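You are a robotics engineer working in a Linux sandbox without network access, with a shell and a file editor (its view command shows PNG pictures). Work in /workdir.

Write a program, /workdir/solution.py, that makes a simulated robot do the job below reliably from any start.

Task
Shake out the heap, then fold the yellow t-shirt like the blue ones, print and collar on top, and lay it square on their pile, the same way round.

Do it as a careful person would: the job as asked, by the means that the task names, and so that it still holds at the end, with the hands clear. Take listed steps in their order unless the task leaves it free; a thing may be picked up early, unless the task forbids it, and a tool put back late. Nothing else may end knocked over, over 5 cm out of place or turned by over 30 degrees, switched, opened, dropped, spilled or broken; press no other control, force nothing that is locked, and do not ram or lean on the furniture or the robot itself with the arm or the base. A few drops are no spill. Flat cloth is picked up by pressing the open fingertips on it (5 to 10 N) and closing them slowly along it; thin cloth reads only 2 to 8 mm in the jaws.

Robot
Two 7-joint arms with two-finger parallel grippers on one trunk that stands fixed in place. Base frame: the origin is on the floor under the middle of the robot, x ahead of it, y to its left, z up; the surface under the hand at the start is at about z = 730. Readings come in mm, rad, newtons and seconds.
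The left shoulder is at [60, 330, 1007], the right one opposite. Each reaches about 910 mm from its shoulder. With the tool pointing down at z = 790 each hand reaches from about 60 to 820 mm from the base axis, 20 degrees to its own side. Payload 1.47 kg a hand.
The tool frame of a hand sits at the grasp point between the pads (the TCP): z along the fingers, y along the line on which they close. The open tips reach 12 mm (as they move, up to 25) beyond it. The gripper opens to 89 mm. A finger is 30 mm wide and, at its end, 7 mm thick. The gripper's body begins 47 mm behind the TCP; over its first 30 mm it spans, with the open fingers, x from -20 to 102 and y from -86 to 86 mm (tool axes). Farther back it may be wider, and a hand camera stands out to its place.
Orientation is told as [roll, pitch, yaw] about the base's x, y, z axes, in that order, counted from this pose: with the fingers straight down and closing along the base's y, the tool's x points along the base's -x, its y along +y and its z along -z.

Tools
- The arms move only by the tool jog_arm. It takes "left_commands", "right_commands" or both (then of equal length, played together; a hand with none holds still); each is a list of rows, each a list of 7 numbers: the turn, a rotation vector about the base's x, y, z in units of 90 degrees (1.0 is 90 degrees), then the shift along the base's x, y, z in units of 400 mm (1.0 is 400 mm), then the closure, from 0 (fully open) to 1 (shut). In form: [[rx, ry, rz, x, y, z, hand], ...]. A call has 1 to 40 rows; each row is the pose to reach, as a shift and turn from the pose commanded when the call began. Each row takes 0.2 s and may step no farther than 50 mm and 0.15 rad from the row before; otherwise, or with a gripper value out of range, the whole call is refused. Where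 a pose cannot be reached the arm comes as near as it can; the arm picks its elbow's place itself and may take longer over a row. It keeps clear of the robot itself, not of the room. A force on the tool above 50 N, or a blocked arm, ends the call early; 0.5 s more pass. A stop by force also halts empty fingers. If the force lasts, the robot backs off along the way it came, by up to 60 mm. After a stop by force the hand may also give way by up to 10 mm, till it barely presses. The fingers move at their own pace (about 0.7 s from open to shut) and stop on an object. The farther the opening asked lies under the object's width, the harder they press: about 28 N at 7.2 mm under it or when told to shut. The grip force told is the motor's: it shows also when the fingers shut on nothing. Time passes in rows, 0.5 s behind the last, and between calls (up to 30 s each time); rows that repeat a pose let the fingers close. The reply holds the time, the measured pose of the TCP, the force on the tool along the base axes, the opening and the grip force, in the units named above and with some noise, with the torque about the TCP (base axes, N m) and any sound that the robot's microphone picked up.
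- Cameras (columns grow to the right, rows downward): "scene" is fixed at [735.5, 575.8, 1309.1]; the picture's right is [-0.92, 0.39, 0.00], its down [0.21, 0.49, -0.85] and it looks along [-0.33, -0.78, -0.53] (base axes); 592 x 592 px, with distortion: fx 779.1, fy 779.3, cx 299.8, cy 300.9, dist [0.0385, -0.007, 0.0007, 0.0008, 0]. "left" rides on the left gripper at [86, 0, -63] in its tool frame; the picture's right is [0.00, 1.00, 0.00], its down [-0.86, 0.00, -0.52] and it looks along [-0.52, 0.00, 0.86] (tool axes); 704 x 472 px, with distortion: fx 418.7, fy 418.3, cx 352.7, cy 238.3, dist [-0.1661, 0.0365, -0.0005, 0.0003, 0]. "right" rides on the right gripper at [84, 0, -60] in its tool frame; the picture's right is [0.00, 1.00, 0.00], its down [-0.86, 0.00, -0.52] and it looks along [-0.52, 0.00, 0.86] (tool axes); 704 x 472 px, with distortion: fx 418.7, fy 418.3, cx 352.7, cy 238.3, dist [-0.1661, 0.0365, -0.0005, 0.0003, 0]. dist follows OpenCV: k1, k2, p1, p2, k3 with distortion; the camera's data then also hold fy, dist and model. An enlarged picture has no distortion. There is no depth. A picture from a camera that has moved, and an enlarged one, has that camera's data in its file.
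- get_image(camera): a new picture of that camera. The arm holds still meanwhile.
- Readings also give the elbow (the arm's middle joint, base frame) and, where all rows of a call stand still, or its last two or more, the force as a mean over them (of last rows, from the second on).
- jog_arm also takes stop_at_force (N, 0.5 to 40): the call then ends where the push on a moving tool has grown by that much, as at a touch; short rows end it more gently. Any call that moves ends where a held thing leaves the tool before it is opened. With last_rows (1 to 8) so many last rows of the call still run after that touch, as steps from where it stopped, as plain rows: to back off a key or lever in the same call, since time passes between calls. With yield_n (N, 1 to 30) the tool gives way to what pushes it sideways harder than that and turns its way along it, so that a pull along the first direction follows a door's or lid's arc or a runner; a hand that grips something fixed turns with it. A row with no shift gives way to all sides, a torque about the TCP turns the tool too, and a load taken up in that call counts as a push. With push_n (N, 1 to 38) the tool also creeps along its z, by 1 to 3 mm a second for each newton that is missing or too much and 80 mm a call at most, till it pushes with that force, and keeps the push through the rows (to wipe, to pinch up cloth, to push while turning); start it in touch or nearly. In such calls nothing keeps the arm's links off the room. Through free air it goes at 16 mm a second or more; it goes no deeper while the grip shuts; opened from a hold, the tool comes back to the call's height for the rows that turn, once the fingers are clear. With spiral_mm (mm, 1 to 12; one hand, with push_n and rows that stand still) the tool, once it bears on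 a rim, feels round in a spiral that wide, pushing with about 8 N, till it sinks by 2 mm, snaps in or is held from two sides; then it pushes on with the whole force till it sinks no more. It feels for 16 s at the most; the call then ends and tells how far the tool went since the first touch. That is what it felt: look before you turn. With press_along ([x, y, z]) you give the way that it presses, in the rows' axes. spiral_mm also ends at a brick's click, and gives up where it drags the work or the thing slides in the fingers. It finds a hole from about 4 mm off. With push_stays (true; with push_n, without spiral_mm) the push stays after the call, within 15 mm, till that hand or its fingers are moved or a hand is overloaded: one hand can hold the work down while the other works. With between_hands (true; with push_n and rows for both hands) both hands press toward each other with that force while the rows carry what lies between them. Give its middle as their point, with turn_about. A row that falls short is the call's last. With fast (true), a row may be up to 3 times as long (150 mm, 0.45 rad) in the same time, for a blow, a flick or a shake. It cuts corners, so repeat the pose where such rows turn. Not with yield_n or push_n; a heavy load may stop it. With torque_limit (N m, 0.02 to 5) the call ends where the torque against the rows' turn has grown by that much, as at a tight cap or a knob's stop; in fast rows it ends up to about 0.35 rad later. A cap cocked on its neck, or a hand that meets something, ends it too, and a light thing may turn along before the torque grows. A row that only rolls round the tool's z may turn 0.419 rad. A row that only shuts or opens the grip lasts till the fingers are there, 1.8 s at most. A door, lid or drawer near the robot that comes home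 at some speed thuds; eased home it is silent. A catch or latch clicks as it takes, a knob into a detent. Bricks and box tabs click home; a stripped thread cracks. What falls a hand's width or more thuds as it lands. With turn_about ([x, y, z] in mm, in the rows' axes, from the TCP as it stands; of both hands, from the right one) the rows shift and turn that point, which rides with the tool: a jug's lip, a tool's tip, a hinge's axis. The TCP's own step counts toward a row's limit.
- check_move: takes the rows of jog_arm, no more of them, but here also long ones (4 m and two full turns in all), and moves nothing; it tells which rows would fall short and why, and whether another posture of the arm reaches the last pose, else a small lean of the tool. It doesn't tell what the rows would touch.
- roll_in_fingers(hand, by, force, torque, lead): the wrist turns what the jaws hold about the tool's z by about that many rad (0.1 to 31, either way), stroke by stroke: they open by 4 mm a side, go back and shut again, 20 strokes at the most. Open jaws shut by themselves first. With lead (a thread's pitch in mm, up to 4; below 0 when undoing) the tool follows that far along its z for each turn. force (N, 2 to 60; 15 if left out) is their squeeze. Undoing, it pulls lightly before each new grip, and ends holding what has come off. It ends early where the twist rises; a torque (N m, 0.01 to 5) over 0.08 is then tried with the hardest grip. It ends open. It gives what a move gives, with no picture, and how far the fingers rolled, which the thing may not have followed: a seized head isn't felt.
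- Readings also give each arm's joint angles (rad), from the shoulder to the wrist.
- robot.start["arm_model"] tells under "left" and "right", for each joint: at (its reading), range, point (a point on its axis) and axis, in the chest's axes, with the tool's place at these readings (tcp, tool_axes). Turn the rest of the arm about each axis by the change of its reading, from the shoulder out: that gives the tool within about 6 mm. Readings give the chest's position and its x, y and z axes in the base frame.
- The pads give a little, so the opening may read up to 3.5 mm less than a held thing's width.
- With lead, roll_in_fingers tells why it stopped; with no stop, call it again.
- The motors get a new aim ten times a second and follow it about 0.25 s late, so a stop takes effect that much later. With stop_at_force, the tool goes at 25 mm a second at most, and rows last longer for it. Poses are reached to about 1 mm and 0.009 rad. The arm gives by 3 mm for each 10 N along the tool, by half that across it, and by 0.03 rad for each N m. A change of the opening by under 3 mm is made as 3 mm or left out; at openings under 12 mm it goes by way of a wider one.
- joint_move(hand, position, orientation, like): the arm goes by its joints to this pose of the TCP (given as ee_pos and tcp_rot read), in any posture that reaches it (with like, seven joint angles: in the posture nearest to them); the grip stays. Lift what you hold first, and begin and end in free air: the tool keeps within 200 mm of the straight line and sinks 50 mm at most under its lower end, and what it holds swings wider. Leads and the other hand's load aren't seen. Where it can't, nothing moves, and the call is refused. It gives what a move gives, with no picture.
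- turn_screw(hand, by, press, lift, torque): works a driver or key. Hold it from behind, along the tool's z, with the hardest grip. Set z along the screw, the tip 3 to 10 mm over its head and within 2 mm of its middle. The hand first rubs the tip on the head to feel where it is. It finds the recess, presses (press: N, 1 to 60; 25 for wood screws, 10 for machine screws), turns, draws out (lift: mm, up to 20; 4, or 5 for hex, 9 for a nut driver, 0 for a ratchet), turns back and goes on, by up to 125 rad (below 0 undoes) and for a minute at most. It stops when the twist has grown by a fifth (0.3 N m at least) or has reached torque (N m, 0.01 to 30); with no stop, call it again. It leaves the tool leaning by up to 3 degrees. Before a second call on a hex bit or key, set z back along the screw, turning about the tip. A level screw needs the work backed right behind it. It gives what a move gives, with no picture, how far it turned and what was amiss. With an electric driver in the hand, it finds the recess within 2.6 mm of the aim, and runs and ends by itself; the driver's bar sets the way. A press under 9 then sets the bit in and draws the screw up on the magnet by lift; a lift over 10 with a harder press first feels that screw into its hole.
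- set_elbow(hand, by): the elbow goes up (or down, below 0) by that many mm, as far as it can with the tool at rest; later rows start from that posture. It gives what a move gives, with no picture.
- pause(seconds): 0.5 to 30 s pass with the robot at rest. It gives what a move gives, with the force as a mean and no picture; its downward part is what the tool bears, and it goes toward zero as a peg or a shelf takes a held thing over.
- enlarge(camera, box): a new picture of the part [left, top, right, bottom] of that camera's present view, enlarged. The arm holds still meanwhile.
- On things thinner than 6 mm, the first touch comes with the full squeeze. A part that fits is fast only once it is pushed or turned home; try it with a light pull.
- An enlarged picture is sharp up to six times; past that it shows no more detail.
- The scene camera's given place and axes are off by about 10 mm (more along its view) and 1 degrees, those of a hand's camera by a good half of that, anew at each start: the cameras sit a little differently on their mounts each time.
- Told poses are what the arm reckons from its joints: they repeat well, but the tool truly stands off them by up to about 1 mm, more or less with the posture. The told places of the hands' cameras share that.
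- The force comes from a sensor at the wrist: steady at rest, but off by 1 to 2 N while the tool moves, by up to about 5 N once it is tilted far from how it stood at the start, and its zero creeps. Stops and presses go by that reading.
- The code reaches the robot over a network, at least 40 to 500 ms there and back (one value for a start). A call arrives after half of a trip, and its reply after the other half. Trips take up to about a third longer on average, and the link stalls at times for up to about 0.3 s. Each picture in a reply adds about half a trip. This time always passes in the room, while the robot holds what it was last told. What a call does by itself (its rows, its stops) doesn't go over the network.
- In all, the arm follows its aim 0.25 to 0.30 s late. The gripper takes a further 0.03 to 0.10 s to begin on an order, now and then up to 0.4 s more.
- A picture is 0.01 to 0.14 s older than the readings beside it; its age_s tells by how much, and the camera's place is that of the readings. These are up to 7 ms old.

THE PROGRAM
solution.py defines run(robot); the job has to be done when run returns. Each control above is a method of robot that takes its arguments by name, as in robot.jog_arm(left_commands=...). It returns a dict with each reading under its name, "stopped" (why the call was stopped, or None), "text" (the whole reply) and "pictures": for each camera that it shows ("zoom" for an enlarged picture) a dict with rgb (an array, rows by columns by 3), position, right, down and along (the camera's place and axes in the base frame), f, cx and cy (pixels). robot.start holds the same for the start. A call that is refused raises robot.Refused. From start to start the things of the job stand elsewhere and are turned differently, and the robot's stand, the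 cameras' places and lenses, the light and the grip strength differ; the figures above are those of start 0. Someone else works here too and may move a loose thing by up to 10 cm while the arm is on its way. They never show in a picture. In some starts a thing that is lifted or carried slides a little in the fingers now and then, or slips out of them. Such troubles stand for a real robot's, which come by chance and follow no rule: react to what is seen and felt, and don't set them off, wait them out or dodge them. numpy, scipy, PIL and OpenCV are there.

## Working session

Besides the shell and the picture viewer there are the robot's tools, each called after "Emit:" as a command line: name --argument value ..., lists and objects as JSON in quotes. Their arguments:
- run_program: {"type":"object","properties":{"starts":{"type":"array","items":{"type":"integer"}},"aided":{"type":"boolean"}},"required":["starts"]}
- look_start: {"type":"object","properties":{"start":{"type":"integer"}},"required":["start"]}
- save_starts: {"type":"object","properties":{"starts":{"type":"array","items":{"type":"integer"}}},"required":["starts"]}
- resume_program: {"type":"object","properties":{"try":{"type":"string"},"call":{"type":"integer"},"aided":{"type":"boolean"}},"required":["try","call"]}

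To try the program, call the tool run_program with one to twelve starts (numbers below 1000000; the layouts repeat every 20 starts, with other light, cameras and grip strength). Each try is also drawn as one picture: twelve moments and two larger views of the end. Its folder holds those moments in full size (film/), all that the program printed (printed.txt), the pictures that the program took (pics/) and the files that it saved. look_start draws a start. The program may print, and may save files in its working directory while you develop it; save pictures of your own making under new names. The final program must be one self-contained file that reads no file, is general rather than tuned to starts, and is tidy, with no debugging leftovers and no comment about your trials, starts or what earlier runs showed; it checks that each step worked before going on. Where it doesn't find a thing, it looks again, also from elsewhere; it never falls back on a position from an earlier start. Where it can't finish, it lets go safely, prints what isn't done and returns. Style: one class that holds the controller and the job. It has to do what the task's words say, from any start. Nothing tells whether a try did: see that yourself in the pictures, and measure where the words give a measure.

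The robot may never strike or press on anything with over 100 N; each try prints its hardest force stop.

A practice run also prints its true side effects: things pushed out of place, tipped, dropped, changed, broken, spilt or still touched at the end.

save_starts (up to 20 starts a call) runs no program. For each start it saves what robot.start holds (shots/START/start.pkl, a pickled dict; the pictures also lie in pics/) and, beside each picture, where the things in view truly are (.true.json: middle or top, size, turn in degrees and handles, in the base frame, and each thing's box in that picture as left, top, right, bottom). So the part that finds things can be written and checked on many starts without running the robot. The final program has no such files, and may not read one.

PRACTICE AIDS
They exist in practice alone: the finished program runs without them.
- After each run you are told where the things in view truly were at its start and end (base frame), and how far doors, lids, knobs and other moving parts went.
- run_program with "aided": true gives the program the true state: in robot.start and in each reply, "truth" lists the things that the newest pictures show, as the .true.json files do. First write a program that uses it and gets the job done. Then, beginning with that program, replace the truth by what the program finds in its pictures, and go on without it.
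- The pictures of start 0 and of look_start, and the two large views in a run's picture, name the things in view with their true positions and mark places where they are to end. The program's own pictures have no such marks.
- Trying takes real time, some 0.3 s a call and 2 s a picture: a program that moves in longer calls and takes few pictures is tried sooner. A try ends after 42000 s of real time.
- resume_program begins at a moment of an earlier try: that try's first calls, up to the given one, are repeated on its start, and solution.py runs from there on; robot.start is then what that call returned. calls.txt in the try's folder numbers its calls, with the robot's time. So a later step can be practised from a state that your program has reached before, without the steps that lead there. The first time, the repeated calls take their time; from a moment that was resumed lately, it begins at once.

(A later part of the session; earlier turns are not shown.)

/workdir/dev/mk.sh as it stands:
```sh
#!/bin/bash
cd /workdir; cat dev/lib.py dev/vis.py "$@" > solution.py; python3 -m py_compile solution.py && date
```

```bash
cd /workdir; ls; ls src dev; cat src/mk.sh; cat src/a_head.py src/b_arm.py
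```

```text
__pycache__
dev
pics
runs
shots
solution.py
src
start0
v
dev:
e1.py
e2.py
e3.py
e4.py
kin.py
lg.py
lib.py
mk.sh
mock.py
pv.py
reach.py
show.py
st.py
t1.py
t2.py
t3.py
vis.py

src:
a_head.py
b_arm.py
c_vision.py
d_shape.py
e_job.py
f_exp.py
mk.sh
y_dbg.py
z_run.py
#!/bin/bash
cd /workdir/src; cat a_head.py b_arm.py c_vision.py d_shape.py e_job.py "$@" > ../solution.py; python3 -m py_compile ../solution.py && date
"""Shakes out a heaped t-shirt, folds it and lays it on the pile of folded ones.

Lengths are in mm and angles in degrees, in the base frame.
A hand's pose is [x, y, z, heading, lean x, lean y]: the place of the shut fingertips, the way
that the hand's camera stands out, and the way that the fingers lean from straight down.
A place on the shirt is [u, v]: u runs from the top of the collar to the hem, v across.
"""
from itertools import combinations
from types import SimpleNamespace

import cv2
import numpy as np
from scipy import ndimage
from scipy.optimize import least_squares
from scipy.spatial.transform import Rotation

SIDE = {'left': 1, 'right': -1}
SHOULDER = {hand: np.array([60., 330*side, 1007]) for hand, side in SIDE.items()}
TIP = 24.           # from the TCP to the shut fingertips
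WRIST = 271.        # from the fingertips to the wrist's centre
FULL_OPENING = 89.

MAP_CORNER = np.array([1000., 250.])    # far left corner of the overhead map
MAP_SHAPE = (640, 1120)
PIXEL = 1.25

HALF_SHIRT = [(8, 0), (6, 30), (0, 48), (15, 60), (45, 134), (105, 247), (185, 199), (181, 158), (437, 158)]
SHIRT = np.array(HALF_SHIRT+[(u, -v) for u, v in HALF_SHIRT[:0:-1]], float)
SHIRT_LENGTH, HALF_WIDTH = HALF_SHIRT[-1]


# ---------------------------------------------------------------- plane geometry

def unit(vector):
    return np.asarray(vector, float)/max(np.linalg.norm(vector), 1e-9)


def bearing(vector):
    return np.degrees(np.arctan2(vector[1], vector[0]))


def toward(angle):
    return np.array([np.cos(np.radians(angle)), np.sin(np.radians(angle))])


def wrap(angle):
    return (angle+180) % 360-180


def distance(a, b):
    return np.linalg.norm(np.subtract(a, b), axis=-1)


def to_local(frame, points):
    """Points of the table as seen in a frame [x, y, bearing of its u axis]."""
    return (points-frame[:2])@np.array([toward(frame[2]), toward(frame[2]+90)]).T


def to_table(frame, points):
    return frame[:2]+np.asarray(points, float)@np.array([toward(frame[2]), toward(frame[2]+90)])


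# ---------------------------------------------------------------- poses and reach

def pose_at(place, height, heading=0., lean=0.):
    """A pose whose fingers lean toward the heading, so that the camera is on top."""
    return np.r_[place[:2], height, heading, lean*toward(heading)]


def shifted(pose, shift=(0, 0), rise=0.):
    return pose+np.r_[shift, rise, np.zeros(len(pose)-3)]


def opened(pose, opening):
    return np.r_[pose[:6], opening]


def turn_of(pose):
    tilt = Rotation.from_rotvec([pose[5], -pose[4], 0], degrees=True)
    return tilt*Rotation.from_euler('z', 180+pose[3], degrees=True)


def finger_way(poses):
    lean = np.radians(poses[..., 4:6])
    size = np.linalg.norm(lean, axis=-1, keepdims=True)
    return np.concatenate([lean*np.sinc(size/np.pi), -np.cos(size)], -1)


def tcp_of(pose):
    return pose[:3]-TIP*finger_way(pose)


def view_from(x, y, z, heading=0.):
    """The pose in which a hand's camera looks straight down from that point."""
    pose = pose_at([0, 0], 0, heading, 31)
    pose[:3] = np.array([x, y, z])-turn_of(pose).apply([-85, 0, 61+TIP])
    return pose


def reachable(hand, poses):
    way = finger_way(poses)
    arm = poses[..., :3]-WRIST*way-SHOULDER[hand]
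    along = (arm*way).sum(-1)
    return np.hypot(np.linalg.norm(arm-along[..., None]*way, axis=-1)-76, along) < 618


def within_reach(hand, pose):
    """The pose, leaning away from the shoulder as far as is needed to reach it."""
    arm = pose[:3]-SHOULDER[hand]
    full = unit(arm[:2])*(np.degrees(np.arctan2(np.linalg.norm(arm[:2]), -arm[2]))-20)
    trials = np.tile(pose, (26, 1))
    trials[:, 4:6] += np.linspace(0, 1, 26)[:, None]*(full-pose[4:6])
    good = reachable(hand, trials)
    return trials[good.argmax() if good.any() else -1]


def pinch_options(hand, place, out, height, turn=0.):
    """The poses that can pinch at a place, and their costs.

    The fingers stand level and best close square to the direction out. The wrist keeps
    room for a later turn.
    """
    outward = bearing(place-SHOULDER[hand][:2])
    poses, costs = [], []
    for askew in range(-180, 180, 15):
        heading = outward+wrap(out+askew-outward)
        if abs(heading-outward) > 135 or abs(heading+turn+20*SIDE[hand]) > 125:
            continue
        for lean in (0, 8, 16, 24, 32, 40, 48):
            tip = place+7*toward(heading)*(lean > 0)
            poses.append(pose_at(tip, height+15*np.sin(np.radians(lean)), heading, lean))
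            costs.append(min(abs(askew), 180-abs(askew))+lean+0.05*abs(heading-outward))
    poses = np.reshape(poses, (-1, 6))
    good = reachable(hand, poses)
    return poses[good], np.array(costs)[good]


def hands_clear(left, right):
    """For all pairs of poses, whether the grippers, their cameras and the arms stay apart."""
    bulk, arms = [], []
    for hand, poses in (('left', left), ('right', right)):
        way = finger_way(poses)
        out = at_height(toward(poses[:, 3]).T, 0)
        out -= way*(out*way).sum(1)[:, None]
        body = poses[:, :3]-85*way
        bulk.append(np.stack([body, body-90*way, body+85*out/np.linalg.norm(out, axis=1)[:, None]], 1))
        wrist = (poses[:, :3]-WRIST*way)[:, None, :2]
        arms.append(wrist+np.linspace(0, 0.7, 6)[:, None]*(SHOULDER[hand][:2]-wrist))
    radii = np.array([72, 55, 35])
    apart = distance(bulk[0][:, None, :, None], bulk[1][None, :, None]) > radii[:, None]+radii
    return apart.all((2, 3)) & (distance(arms[0][:, None, :, None], arms[1][None, :, None]) > 140).all((2, 3))


def pinch_pair(first, second, height, square_up=False):
    """The best poses for pinching two (place, out) holds, one with each hand, or None.

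    With square_up, the hands will afterwards be turned to stand side by side.
    """
    best, least = None, np.inf
    for left, right in ((first, second), (second, first)):
        turn = wrap(90-bearing(left[0]-right[0]))
        if abs(turn) > 115:
            continue
        (lefts, left_costs), (rights, right_costs) = (
            pinch_options(hand, *hold, height, turn*square_up) for hand, hold in (('left', left), ('right', right)))
        if len(lefts) and len(rights):
            costs = np.where(hands_clear(lefts, rights), left_costs[:, None]+right_costs+0.2*abs(turn), np.inf)
            i, j = np.unravel_index(costs.argmin(), costs.shape)
            if costs[i, j] < least:
                best, least = {'left': lefts[i], 'right': rights[j]}, costs[i, j]
    return best
```

```bash
cd /workdir; cat src/c_vision.py src/d_shape.py
```

```text
# ---------------------------------------------------------------- cameras

def camera_axes(picture):
    return np.array([picture['right'], picture['down'], picture['along']], float)


def remount(picture, error):
    """The picture with its camera shifted and turned by a mounting error (camera axes)."""
    axes = camera_axes(picture)
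    right, down, along = Rotation.from_rotvec(error[3:]).as_matrix().T@axes
    return {**picture, 'position': picture['position']+error[:3]@axes, 'right': right, 'down': down, 'along': along}


def project(picture, points):
    local = (np.asarray(points, float)-picture['position'])@camera_axes(picture).T
    depth = np.maximum(local[..., 2], 1e-3)
    x, y = local[..., 0]/depth, local[..., 1]/depth
    k1, k2, p1, p2, k3 = picture.get('dist', [0]*5)
    r2 = np.minimum(x*x+y*y, 4)
    gain = 1+r2*(k1+r2*(k2+r2*k3))
    column = picture['f']*(x*gain+2*p1*x*y+p2*(r2+2*x*x))+picture['cx']
    row = picture.get('fy', picture['f'])*(y*gain+p1*(r2+2*y*y)+2*p2*x*y)+picture['cy']
    return np.where((r2 < 4)[..., None], np.stack([column, row], -1), -1e4)


def on_plane(picture, rays, height):
    """Where rays, given in the camera's axes, meet a level plane."""
    ways = rays@camera_axes(picture)
    return picture['position'][:2]+ways[:, :2]*(height-picture['position'][2])/ways[:, 2:]


def map_to_table(cells):
    """From [row, column] of the overhead map to [x, y]."""
    return MAP_CORNER-np.asarray(cells, float)*PIXEL


def at_height(points, height):
    return np.concatenate([points, np.full(np.shape(points)[:-1]+(1,), height)], -1)


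def overhead(picture, height):
    """The picture redrawn as a map of a level plane."""
    grid = map_to_table(np.moveaxis(np.indices(np.array(MAP_SHAPE)//8+1)*8, 0, -1))
    coarse = project(picture, at_height(grid, height)).astype(np.float32)
    rows, columns = np.indices(MAP_SHAPE, np.float32)/8
    source = cv2.remap(coarse, columns, rows, cv2.INTER_LINEAR)
    return cv2.remap(picture['rgb'], source, None, cv2.INTER_CUBIC)


def sample(image, points):
    """The values of an overhead map at points of the table."""
    cells = np.moveaxis((MAP_CORNER-points)/PIXEL, -1, 0)
    return ndimage.map_coordinates(image, cells, order=1, mode='nearest')


def matching_rays(pictures, table):
    """For each pair of pictures, the rays to the spots that both show."""
    sift = cv2.SIFT_create(contrastThreshold=0.015, edgeThreshold=8)
    found = []
    for picture in pictures:
        top = overhead(picture, table+30)
        lit = (cv2.blur(top.max(2), (5, 5)) > 45).astype(np.uint8)
        lit[map_to_table(np.arange(MAP_SHAPE[0])[:, None])[:, 0] < 300] = 0
        spots, looks = sift.detectAndCompute(cv2.cvtColor(top, cv2.COLOR_RGB2GRAY), lit)
        places = map_to_table(np.reshape([spot.pt[::-1] for spot in spots], (-1, 2)))
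        found.append((places, (at_height(places, table+30)-picture['position'])@camera_axes(picture).T, looks))
    pairs = []
    for i, j in combinations(range(len(pictures)), 2):
        (places_i, rays_i, looks_i), (places_j, rays_j, looks_j) = found[i], found[j]
        if min(len(places_i), len(places_j)) < 4:
            continue
        near = (distance(places_i[:, None], places_j[None]) < 70).astype(np.uint8)
        hits = np.array([(m[0].queryIdx, m[0].trainIdx)
                         for m in cv2.BFMatcher().knnMatch(looks_i, looks_j, 2, mask=near)
                         if len(m) == 2 and m[0].distance < min(0.65*m[1].distance, 220)])
        if len(hits) > 3:
            pairs.append((i, j, rays_i[hits[:, 0]], rays_j[hits[:, 1]]))
    return pairs


def mounting_error(pictures, table):
    """How a hand's camera sits off its told place, from overlapping pictures of the table."""
    pairs = matching_rays(pictures, table)
    if not pairs:
        return np.zeros(6)
    spread = np.array([5, 5, 5, .01, .01, .01])

    def misses(guess):
        cameras = [remount(picture, guess*spread) for picture in pictures]
        gaps = [0.7*guess]
        for i, j, rays_i, rays_j in pairs:
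            across = np.cross(rays_i@camera_axes(cameras[i]), rays_j@camera_axes(cameras[j]))
            gaps.append(across@(cameras[i]['position']-cameras[j]['position'])/np.linalg.norm(across, axis=1))
        return np.concatenate(gaps)

    guess = np.zeros(6)
    for scale in (6, 2, 0.8):
        guess = least_squares(misses, guess, loss='cauchy', f_scale=scale).x
    error = guess*spread
    cameras = [remount(picture, error) for picture in pictures]
    rises = []
    for i, j, rays_i, rays_j in pairs:
        rise, miss = crossing_height(cameras[i], rays_i, cameras[j], rays_j, table)
        rises += list(rise[(miss < 2) & (np.abs(rise) < 16)])
    if len(rises) > 20:
        error[2] += np.median(rises)
    return error


def crossing_height(first, first_rays, second, second_rays, level):
    """How far above a level the rays of two cameras cross, and by how much they miss each other."""
    gap, raised = (on_plane(first, first_rays, z)-on_plane(second, second_rays, z) for z in (level, level+1))
    slope = raised-gap
    rise = -(gap*slope).sum(1)/(slope*slope).sum(1)
    return rise, np.linalg.norm(gap+rise[:, None]*slope, axis=1)


# ---------------------------------------------------------------- finding cloth

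def disc(radius):
    size = 2*round(radius/PIXEL)+1
    return cv2.getStructuringElement(cv2.MORPH_ELLIPSE, (size, size))


def table_colour(top):
    return np.median(top[::4, ::4][top[::4, ::4].max(2) > 80], axis=0)


def colour_masks(image, wood):
    """The yellow, blue, pink and teal parts of a picture, judged against the table's colour."""
    smooth = cv2.GaussianBlur(image.astype(np.float32), (0, 0), 0.8)+1
    red, green, blue = np.moveaxis(smooth/(wood/wood.max()).astype(np.float32), -1, 0)
    lit = smooth.max(2) > 30
    paleness = blue/np.minimum(red, green)
    sure = lit & (paleness < 0.6) & (green > 0.75*red)
    limit = (1+np.median(paleness[sure]))/2 if sure.any() else 0
    return SimpleNamespace(
        yellow=lit & (paleness < limit) & (green > 0.7*red),
        blue=lit & (blue > 1.7*red) & (blue > 1.6*green),
        pink=lit & (green < 0.72*red) & (blue > 1.25*green),
        teal=lit & (green > 1.35*red) & (blue < 1.6*green))


def find_cloth(top, wood, colour):
    """The largest patch of cloth of that colour in an overhead map, or None."""
    masks = colour_masks(top, wood)
    cloth = cv2.morphologyEx(getattr(masks, colour).astype(np.uint8), cv2.MORPH_OPEN, disc(1.5))
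    printed = (masks.pink | masks.teal) & (cv2.dilate(cloth, np.ones((31, 31), np.uint8)) > 0)
    cloth = cv2.morphologyEx(cloth | printed, cv2.MORPH_CLOSE, disc(3))
    outlines = cv2.findContours(cloth, cv2.RETR_EXTERNAL, cv2.CHAIN_APPROX_NONE)[0]
    outline = max(outlines, key=cv2.contourArea, default=None)
    if outline is None or cv2.contourArea(outline)*PIXEL**2 < 8000:
        return None
    mask = cv2.drawContours(np.zeros_like(cloth), [outline], 0, 1, cv2.FILLED)
    edge = even_loop(map_to_table(outline[:, 0, ::-1]))
    along = np.roll(edge, -4, 0)-np.roll(edge, 4, 0)
    inward = np.c_[-along[:, 1], along[:, 0]]/np.maximum(np.linalg.norm(along, axis=1), 1e-6)[:, None]
    shade = np.log(top[..., :2].sum(2, dtype=np.float32)+10)
    return SimpleNamespace(
        top=top, mask=mask, edge=edge, inward=inward, area=mask.sum()*PIXEL**2,
        points=map_to_table(np.argwhere(mask[::2, ::2])*2),
        pink=map_to_table(np.argwhere(masks.pink & (mask > 0))),
        printed=map_to_table(np.argwhere(printed & (mask > 0))),
        lines=cv2.GaussianBlur(shade, (0, 0), 3.5/PIXEL)-cv2.GaussianBlur(shade, (0, 0), 1.2/PIXEL))


def even_loop(points):
    """A closed outline, smoothed, running anticlockwise in steps of 2 mm."""
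    if cv2.contourArea(points.astype(np.float32), True) < 0:
        points = points[::-1]
    points = ndimage.gaussian_filter1d(points, 1.5, axis=0, mode='wrap')
    points = np.r_[points, points[:1]]
    run = np.r_[0, np.cumsum(distance(points[1:], points[:-1]))]
    steps = np.arange(0, run[-1], 2)
    return np.stack([np.interp(steps, run, column) for column in points.T], -1)


def find_corners(cloth):
    """The outline's corners: their place, their way out and how much of a circle round them is cloth."""
    kernel = disc(30).astype(np.float32)
    fill = sample(cv2.filter2D(cloth.mask.astype(np.float32), -1, kernel/kernel.sum()), cloth.edge)
    corners = []
    for i in np.flatnonzero((fill == ndimage.minimum_filter1d(fill, 25, mode='wrap')) & (fill < 0.41)):
        tip = cloth.edge[i]
        out = tip-cloth.points[distance(cloth.points, tip) < 45].mean(0)
        corners.append(SimpleNamespace(index=i, tip=tip, out=bearing(out), fill=fill[i]))
    return corners


def find_stitching(cloth):
    """For each point of the outline, whether a hem's line of stitches runs just inside it."""
    depths = np.arange(9, 19)
    darkness = sample(cloth.lines, cloth.edge[:, None]+cloth.inward[:, None]*depths[:, None])
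    return ndimage.uniform_filter1d(darkness, 9, axis=0, mode='wrap').max(1) > 0.028


def find_hems(cloth, corners, stitched):
    """The straight, stitched stretches of the outline, as (length, first corner, last corner)."""
    hems = []
    for pair in combinations(corners, 2):
        for first, last in (pair, pair[::-1]):
            part = (first.index+np.arange((last.index-first.index) % len(cloth.edge))) % len(cloth.edge)
            length = distance(first.tip, last.tip)
            bow = np.abs(to_local(np.r_[first.tip, bearing(last.tip-first.tip)], cloth.edge[part])[:, 1]).max()
            if 50 < length < 345 and bow < 6+0.07*length and stitched[part[5:-5]].mean() > 0.65:
                hems.append((length, first, last))
    return sorted(hems, key=lambda hem: -hem[0])


def fit_shirt(cloth):
    """The frame in which the pattern of a flat shirt best fits the outline."""
    margin = np.array([200, 400])
    drawing = cv2.polylines(np.ones((850, 800), np.uint8), [np.int32(SHIRT+margin)[:, ::-1].copy()], True, 0)
    gaps = cv2.distanceTransform(drawing, cv2.DIST_L2, 5)
    edge = cloth.edge[::3]

    def misses(frame):
        return ndimage.map_coordinates(gaps, (to_local(frame, edge)+margin).T, order=1, mode='nearest')

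    guesses = [np.r_[cloth.points.mean(0)-205*toward(angle), angle] for angle in range(0, 360, 10)]
    fits = []
    for frame in sorted(guesses, key=lambda frame: np.minimum(misses(frame), 40).mean())[:4]:
        for scale in (15, 4):
            fit = least_squares(misses, frame, loss='cauchy', f_scale=scale, x_scale=[1, 1, .2], max_nfev=25)
            frame = fit.x
        fits.append(fit)
    return min(fits, key=lambda fit: fit.cost).x


def extents(points, axis, stations):
    """How far the points reach, both ways, along one axis at given stations of the other."""
    reach = [points[np.abs(points[:, 1-axis]-station) < 3, axis] for station in stations]
    return np.array([(part.min(), part.max()) if len(part) else (np.inf, -np.inf) for part in reach]).T


def hold_at(cloth, tip, inset=16):
    """Where to pinch a tip of the outline, and the way in which the tip points."""
    out = bearing(tip-cloth.points[distance(cloth.points, tip) < 45].mean(0))
    return tip-inset*toward(out), out


def farthest(cloth, frame, way, between=(-np.inf, np.inf)):
    """The point of the outline that lies farthest along a way of the frame, within a range of u."""
    local = to_local(frame, cloth.edge)
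    inside = (local[:, 0] > between[0]) & (local[:, 0] < between[1])
    return cloth.edge[np.where(inside, local@way, -np.inf).argmax()]


def read_shirt(cloth):
    """How nearly the cloth lies as a flat shirt does, or None where it doesn't look like one."""
    if cloth.area < 85000:
        return None
    frame = fit_shirt(cloth)
    local = to_local(frame, cloth.edge)
    across = np.array([-125, -90, -48, 0, 48, 90, 125])
    tops, _ = extents(local, 0, across)
    shoulders = np.abs(tops-np.interp(np.abs(across), *np.array(HALF_SHIRT[:6]).T[::-1]))
    if np.median(shoulders[[0, 1, 5, 6]]) > 10 or shoulders[2:5].max() > 35:
        return None
    _, hem = extents(local, 0, np.arange(-120, 121, 30))
    low, high = extents(local, 1, np.arange(220, 371, 30))
    shirt = SimpleNamespace(frame=frame, face_up=len(cloth.printed) > 60)
    shirt.sleeves = [farthest(cloth, frame, [-0.25, side], (0, 230)) for side in (1, -1)]
    shirt.hem = [farthest(cloth, frame, [1, side], (280, 480)) for side in (1, -1)]
    corners = to_local(frame, np.array(shirt.hem))
    shirt.hem_good = hem.min() > 380 and np.ptp(hem) < 45 and corners[0, 1]-corners[1, 1] > 262
    shirt.flat = bool(shirt.hem_good and shoulders.max() < 22
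                      and (high-low).min() > 285 and np.abs(np.r_[low, high]).max() < HALF_WIDTH+25
                      and np.abs(to_local(frame, np.array(shirt.sleeves))[:, 1]).min() > 178)
    return shirt


def read_box(cloth, heading):
    """The rectangle that a folded thing fills. Its frame lies in its middle, u near the heading."""
    angle = cv2.minAreaRect(cloth.edge.astype(np.float32))[2]
    frame = np.r_[cloth.points.mean(0), heading+(angle-heading+45) % 90-45]
    for _ in range(2):
        local = to_local(frame, cloth.edge)
        stations = [np.linspace(*np.percentile(to_local(frame, cloth.points)[:, axis], [12, 88]), 12) for axis in (0, 1)]
        sides, ends = extents(local, 1, stations[0]), extents(local, 0, stations[1])
        limits = np.array([np.median(ends, axis=1), np.median(sides, axis=1)])
        slope = np.median([(side[6:]-side[:6])/(stations[0][6]-stations[0][0]) for side in sides])
        frame = np.r_[to_table(frame, limits.mean(1)), frame[2]+np.degrees(np.arctan(slope))]
    size = np.ptp(limits, axis=1)
    return SimpleNamespace(frame=frame, size=size, fill=cloth.area/size.prod(),
                           sticking_out=(np.abs(to_local(frame, cloth.edge))-size/2).max())


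def spreading_holds(cloth, last_held):
    """Pairs of tips by which to spread the cloth, the most promising first, as (tip, tip, whole hem)."""
    corners = find_corners(cloth)
    stitched = find_stitching(cloth)
    hems = find_hems(cloth, corners, stitched)
    cuffs = [(a, b) for length, a, b in hems if length < 115 and max(a.fill, b.fill) < 0.35]
    bottom = next(((length, a, b) for length, a, b in hems if length > 140), None)
    on_hem = {corner.index for corner in corners
              if any(stitched.take(corner.index+way*np.arange(5, 20), mode='wrap').mean() > 0.7 for way in (1, -1))}
    ranked = []
    for a, b in combinations(corners, 2):
        ends = {a.index, b.index}
        score = distance(a.tip, b.tip)+sum(250*(0.4-c.fill)+50*(c.index in on_hem) for c in (a, b))
        whole_hem = bool(bottom and bottom[0] > 262 and ends == {c.index for c in bottom[1:]})
        score += 1000*whole_hem
        if bottom and bottom[0] <= 262:
            for cuff in cuffs:
                sleeve = max(cuff, key=lambda c: distance(c.tip, cloth.points.mean(0)))
                score += 300*(ends == {sleeve.index, min(bottom[1:], key=lambda c: distance(c.tip, sleeve.tip)).index})
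        if len(last_held) == 2 and all(distance(last_held, c.tip).min() < 90 for c in (a, b)):
            score -= 300+1000*whole_hem
        ranked.append((score, a.tip, b.tip, whole_hem))
    return [entry[1:] for entry in sorted(ranked, key=lambda entry: -entry[0])]
```

```bash
cd /workdir; cat src/e_job.py
```

```text
# ---------------------------------------------------------------- the job

class ShirtFolder:
    TABLE = 730.
    PARK = {'left': pose_at([400, 380], 1050, 70), 'right': pose_at([450, -250], 1100)}
    OVER_WORK = view_from(480, -200, 1450)
    OVER_PILE = view_from(500, -700, 1350)
    NEAR, FAR = 345., 735.      # the lines between which the shirt is laid out
    PINCH = 32.                 # the opening with which cloth is pinched
    MOST_SPREADS = 9

    def __init__(self, robot):
        self.robot = robot
        self.state = robot.start
        self.opening = dict.fromkeys(SIDE, FULL_OPENING)
        self.mount = np.zeros(6)
        self.wood = None
        self.last_held = []

    # ------------------------------------------------------------ moving

    def pose(self, hand):
        turn = Rotation.from_euler('xyz', self.state[hand+'_tcp_rot'])
        way = turn.apply([0, 0, -1])
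        lean = np.degrees(np.arccos(min(-way[2], 1)))*unit(way[:2])
        tip = self.state[hand+'_ee_pos']+TIP*way
        heading = (turn_of([0, 0, 0, 0, *lean]).inv()*turn).as_rotvec(degrees=True)[2]
        outward = bearing(tip-SHOULDER[hand])
        return np.r_[tip, outward+wrap(heading-outward), lean]

    def holds(self, hand):
        return self.opening[hand] == 0 and self.state[hand+'_gripper_width'] > 1

    def move(self, paths, step=45, **options):
        """Take the hands together through their waypoints: poses, with or without an opening.

        Step is the length of a row, for all waypoints or for each. True if nothing stopped the move.
        """
        count = len(next(iter(paths.values())))
        steps = np.broadcast_to(step, count)
        rows = {hand: [opened(self.pose(hand), self.opening[hand])] for hand in paths}
        for k in range(count):
            legs = {hand: (rows[hand][-1], within_reach(hand, np.r_[path[k], rows[hand][-1][6]][:7]))
                    for hand, path in paths.items()}
            parts = 1
            for start, end in legs.values():
                tilt, spin = np.radians(distance(start[4:6], end[4:6])), np.radians(end[3]-start[3])
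                parts = max(parts, (distance(start[:3], end[:3])+TIP*tilt)/steps[k],
                            np.hypot(tilt, spin)/(0.0027*max(steps[k], 45)))
            for hand, (start, end) in legs.items():
                rows[hand] += [opened(row, end[6]) for row in np.linspace(start, end, int(np.ceil(parts))+1)[1:]]
        if steps.max() > 46:
            options['fast'] = True
        for first in range(1, len(rows[hand]), 40):
            if not self.send({hand: rows[hand][first:first+40] for hand in rows}, options):
                return False
        return True

    def send(self, rows, options):
        commands = {}
        for hand, poses in rows.items():
            now = self.pose(hand)
            commands[hand+'_commands'] = [
                [*(turn_of(pose)*turn_of(now).inv()).as_rotvec(degrees=True)/90,
                 *(tcp_of(pose)-tcp_of(now))/400, 1-pose[6]/FULL_OPENING] for pose in poses]
        self.state = self.robot.jog_arm(**commands, **options)
        for hand, poses in rows.items():
            width = self.state[hand+'_gripper_width']
            if not self.state['stopped']:
                self.opening[hand] = poses[-1][6]
            elif width > 20 or self.opening[hand]:
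                self.opening[hand] = min(width, FULL_OPENING)
        return not self.state['stopped'] and 'out of reach' not in self.state['text']

    def retire(self, right):
        """Park the left hand and take the right one, open, to a pose."""
        paths = {}
        for hand, goal in (('left', self.PARK['left']), ('right', right)):
            now = self.pose(hand)
            paths[hand] = [shifted(now, rise=max(self.TABLE+170-now[2], 0)), opened(goal, FULL_OPENING), goal, goal]
        self.move(paths, 140)

    def pinch(self, poses, opening=None):
        """Press the open fingertips on the cloth and shut them. True if every hand has cloth."""
        opening = opening or self.PINCH
        above = {hand: [opened(shifted(pose, rise=140), opening)]+2*[shifted(pose, rise=45)]
                 for hand, pose in poses.items()}
        down = {hand: [shifted(pose, rise=8), pose, pose]+[opened(pose, width) for width in self.closing(opening)]
                for hand, pose in poses.items()}
        return self.move(above, 120) and self.move(down, 20) and all(map(self.holds, poses))

    def closing(self, opening):
        return [opening/2, 0]

    def letting_go(self, pose, opening=None):
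        """The waypoints that leave cloth at a pose."""
        return [pose, pose, opened(pose, opening or self.PINCH), shifted(pose, rise=40)]

    def put_down(self):
        """Lay down whatever the hands still hold, and let go."""
        paths = {}
        for hand in filter(self.holds, SIDE):
            pose = self.pose(hand)
            if pose[2] > self.TABLE+250:
                pose[:2] = self.NEAR+40, np.clip(pose[1], -440, 50)
            pose[2] = min(pose[2], self.TABLE+(15 if pose[1] > -450 else 90))
            paths[hand] = self.letting_go(pose)
        if paths:
            self.move(paths, 80)
        self.move({hand: [opened(self.pose(hand), max(self.opening[hand], self.PINCH))] for hand in SIDE})
        self.last_held = []

    # ------------------------------------------------------------ looking

    def picture(self, box=None):
        if box is None:
            return remount(self.robot.get_image(camera='right')['pictures']['right'], self.mount)
        return remount(self.robot.enlarge(camera='right', box=box)['pictures']['zoom'], self.mount)

    def get_ready(self):
        """Turn the wrists to the middle of their range, and learn how the right hand's camera sits."""
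        for hand, pose in self.PARK.items():
            self.state = self.robot.joint_move(
                hand=hand, position=list(tcp_of(pose)), orientation=list(turn_of(pose).as_euler('xyz')),
                like=[0.1, -0.3, 0, 2.0, 0, 1.3, np.radians(pose[3])])
        pictures = []
        for view in ((500, -620, 1150), (500, -700, 1230, -75), (500, -430, 1400), (520, -170, 1230, 65)):
            self.move({'right': 2*[view_from(*view)]}, 100)
            pictures.append(self.picture())
        self.mount = mounting_error(pictures, self.TABLE)

    def look(self, colour, height, views):
        """The cloth of that colour, seen closely from the first of the views that shows it, or None."""
        for view in views:
            self.retire(view)
            picture = self.picture()
            top = overhead(picture, height)
            self.wood = table_colour(top)
            cloth = find_cloth(top, self.wood, colour)
            if cloth:
                spots = project(picture, at_height(cloth.edge, height))
                last = np.tile(picture['rgb'].shape[1::-1], 2)-1
                picture = self.picture(np.clip(np.r_[spots.min(0)-20, spots.max(0)+20], 0, last).astype(int).tolist())
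                cloth = find_cloth(overhead(picture, height), self.wood, colour)
            if cloth:
                cloth.picture = picture
                return cloth
        return None

    def look_at_work(self, thickness=5):
        return self.look('yellow', self.TABLE+thickness, [self.OVER_WORK, view_from(600, -400, 1450), self.OVER_PILE])

    def front_faces_away(self, middle):
        """Whether the fixed camera sees the print on the far side of the shirt that hangs at that point."""
        picture = self.robot.get_image(camera='scene')['pictures']['scene']
        masks = colour_masks(picture['rgb'], table_colour(overhead(picture, self.TABLE)))
        among_yellow = cv2.morphologyEx(masks.yellow.astype(np.uint8), cv2.MORPH_CLOSE, np.ones((61, 61), np.uint8))
        spots = np.argwhere((masks.pink | masks.teal) & (among_yellow > 0))[:, ::-1]
        return (distance(spots, project(picture, middle)) < 120).sum() > 40

    def find_pile(self):
        """The pile's rectangle, with u running from the collar to the fold, and its height; or None."""
        first = self.look('blue', self.TABLE+50, [self.OVER_PILE, view_from(500, -450, 1400), view_from(600, -800, 1300)])
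        if first is None:
            return None
        middle = first.points.mean(0)
        height = self.TABLE+50
        seen = [self.look('blue', height, [view_from(*middle+shift, 1200)]) for shift in ([-40, 160], [-20, 0])]
        if not all(cloth and len(cloth.pink) > 50 for cloth in seen):
            return None
        rays = [(at_height(cloth.pink.mean(0), height)-cloth.picture['position'])[None]@camera_axes(cloth.picture).T
                for cloth in seen]
        height += crossing_height(seen[0].picture, rays[0], seen[1].picture, rays[1], height)[0][0]
        cloth = find_cloth(overhead(seen[1].picture, height), self.wood, 'blue')
        pile = max((read_box(cloth, heading) for heading in (0, 90)), key=lambda box: box.size[0])
        if to_local(pile.frame, cloth.printed.mean(0))[0] < 0:
            pile.frame[2] += 180
        pile.height = height
        return pile

    # ------------------------------------------------------------ shaking out

    def on_table(self, tip):
        return tip[0] > 285 and tip[1] < 115

    def shake(self, cloth):
        """Lift the cloth by one tip, shake it and draw it out along the table."""
        tips = [corner.tip for corner in sorted(find_corners(cloth), key=lambda corner: corner.fill)]
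        for tip in tips+[cloth.edge[distance(cloth.edge, [500, -200]).argmin()]]:
            poses, costs = pinch_options('right', *hold_at(cloth, tip, 20), self.TABLE)
            if self.on_table(tip) and len(poses):
                break
        else:
            return False
        high = pose_at([560, -150], self.TABLE+590, 20, 50)
        swings = [shifted(high, [0, 58*way], 40*way) for way in (1, 1, -1, -1, 1, 1, -1, -1, 1)]
        path = [high, *swings, shifted(high, [30, 200], -20), *self.letting_go(pose_at([400, -440], self.TABLE+12, -70))]
        self.last_held = []
        return (self.pinch({'right': poses[costs.argmin()]})
                and self.move({'right': path}, [110]+9*[149]+[110]+4*[90]))

    def spread(self, poses, whole_hem, front_away=None):
        """Lift the cloth by two tips, pull it taut and fling it out; by the hem, face down."""
        if not self.pinch(poses, self.hem_pinch if whole_hem else None):
            return False
        line = poses['left'][:2]-poses['right'][:2]
        span, turn = np.linalg.norm(line), wrap(90-bearing(line))
        centre = -140 if whole_hem else -195

        def abreast(x, height, lean, span):
            return {hand: np.r_[x, centre+SIDE[hand]*span/2, self.TABLE+height, poses[hand][3]+turn, lean, 0]
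                    for hand in SIDE}

        def along(stages):
            return {hand: [stage[hand] for stage in stages] for hand in SIDE}

        start, hang = (poses['left']+poses['right'])/2, 420
        halfway = {hand: np.r_[(start[:2]+[hang, centre])/2+SIDE[hand]*span/2*toward(90-turn/2),
                               self.TABLE+280, poses[hand][3]+turn/2, poses[hand][4:6]/2] for hand in SIDE}
        if not self.move(along([halfway, abreast(hang, 490, 25, span)]), 100):
            return False
        self.move(along([abreast(hang, 490, 25, span+220)]), 10, stop_at_force=4)
        if not all(map(self.holds, SIDE)):
            return False
        span = self.pose('left')[1]-self.pose('right')[1]-10
        if whole_hem and front_away is None:
            front_away = self.front_faces_away([hang, centre, self.TABLE+220])
        if whole_hem and front_away:
            swing = [(740, 500, 50), (740, 500, 50), (740, 500, 50), (420, 500, 20), (440, 310, 15), (560, 100, 5)]
            steps = [60, 60, 60, 149, 149, 149]
            end = abreast(self.FAR, 10, 0, span-6)
        else:
            swing = [] if whole_hem else [(480+60*way, 500+35*way, 25) for way in (1, 1, -1, -1, 1, 1, -1)]
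            swing += [(400, 490, 25), (770, 520, 55), (720, 310, 40), (560, 100, 15)]
            steps = len(swing)*[149]
            end = abreast(self.NEAR, 10, 0, span-6)
        paths = along([abreast(*stage, span) for stage in swing])
        self.last_held = [pose[:2] for pose in end.values()]
        return self.move({hand: paths[hand]+self.hem_release(end[hand], whole_hem) for hand in SIDE}, steps+5*[65])

    hem_pinch = 32

    def hem_release(self, pose, whole_hem):
        return self.letting_go(pose)+[shifted(pose, rise=90)]

    def hem_holds(self, cloth, a, b):
        return hold_at(cloth, a), hold_at(cloth, b)

    def open_further(self, cloth, shirt, hem_again):
        """Make the move that promises most toward a flat shirt. True if it was made by the hem."""
        choices = spreading_holds(cloth, self.last_held)
        if shirt and shirt.hem_good and (shirt.flat or not hem_again):
            choices.insert(0, (*shirt.hem, True))
        elif shirt and cloth.area > 100000:
            choices.insert(0, (*shirt.sleeves, False))
        for a, b, whole_hem in choices[:5]:
            holds = self.hem_holds(cloth, a, b) if whole_hem else (hold_at(cloth, a, 20), hold_at(cloth, b, 20))
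            poses = self.on_table(a) and self.on_table(b) and pinch_pair(*holds, self.TABLE, True)
            if poses:
                front_away = None
                if shirt and whole_hem:
                    body = cloth.points.mean(0)-poses['right'][:2]
                    top_away = body@toward(bearing(poses['left']-poses['right'])-90) > 0
                    front_away = top_away == shirt.face_up
                if not self.spread(poses, whole_hem, front_away):
                    self.put_down()
                return whole_hem
        if not self.shake(cloth):
            self.put_down()
        return False

    def lay_flat(self, shake_first=True):
        """Shake the shirt out till it lies flat and face down. Gives the cloth and the shirt, or None."""
        by_hem = 0
        for count in range(self.MOST_SPREADS):
            cloth = self.look_at_work()
            if cloth is None:
                return None
            shirt = read_shirt(cloth)
            if shirt and shirt.flat and not shirt.face_up and all(self.side_poses(cloth, shirt, side) for side in (0, 1)):
                return cloth, shirt
            if count == 0 and shake_first:
                if not self.shake(cloth):
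                    self.put_down()
            else:
                by_hem = by_hem+1 if self.open_further(cloth, shirt, by_hem > 1) else 0
        return None

    # ------------------------------------------------------------ folding

    def fold_over(self, poses, crease, allowance, landing):
        """Pinch, and carry the pinched points over a line, given as a frame whose u axis points across it."""
        if not self.pinch(poses):
            return False
        paths = {}
        for hand, pose in poses.items():
            reach = -to_local(crease, pose[:2])[0]
            end = shifted(pose, (2*reach-allowance)*toward(crease[2]), landing)
            paths[hand] = [shifted(pose, reach*toward(crease[2]), 0.8*reach), *self.letting_go(end)]
        return self.move(paths, 40)

    def side_poses(self, cloth, shirt, side):
        return pinch_pair(hold_at(cloth, shirt.sleeves[side]), hold_at(cloth, shirt.hem[side]), self.TABLE)

    def fold_sides(self, cloth, shirt, width):
        """Fold both sides in, with their sleeves. Gives the strip that is left, or None."""
        for side, sign in enumerate((1, -1)):
            crease = np.r_[to_table(shirt.frame, [0, sign*width/2]), shirt.frame[2]-90*sign]
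            shirt.sleeves[side] = farthest(cloth, shirt.frame, [-0.25, sign], (0, 230))
            shirt.hem[side] = farthest(cloth, shirt.frame, [1, sign], (280, 480))
            poses = self.side_poses(cloth, shirt, side)
            if not (poses and self.fold_over(poses, crease, 20, 13)):
                return None
            cloth = self.look_at_work(8)
            if cloth is None:
                return None
        return cloth

    def fold_in_half(self, cloth, shirt, length):
        """Fold the hem's half of the strip onto the collar's. Gives the packet, or None."""
        strip = read_box(cloth, shirt.frame[2])
        local = to_local(strip.frame, cloth.edge)
        across = np.array([1, -1])*max(strip.size[1]/2-20, 75)
        _, hem = extents(local, 0, np.clip(across, -strip.size[1]/2+22, strip.size[1]/2-22))
        holds = [(to_table(strip.frame, [u-10, v]), strip.frame[2]) for u, v in zip(hem, across)]
        poses = np.isfinite(hem).all() and pinch_pair(*holds, self.TABLE)
        crease = np.r_[to_table(strip.frame, [local[:, 0].min()+length-4, 0]), strip.frame[2]+180]
        if not (poses and self.fold_over(poses, crease, 28, 24)):
            return None
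        return self.look_at_work(16)
```

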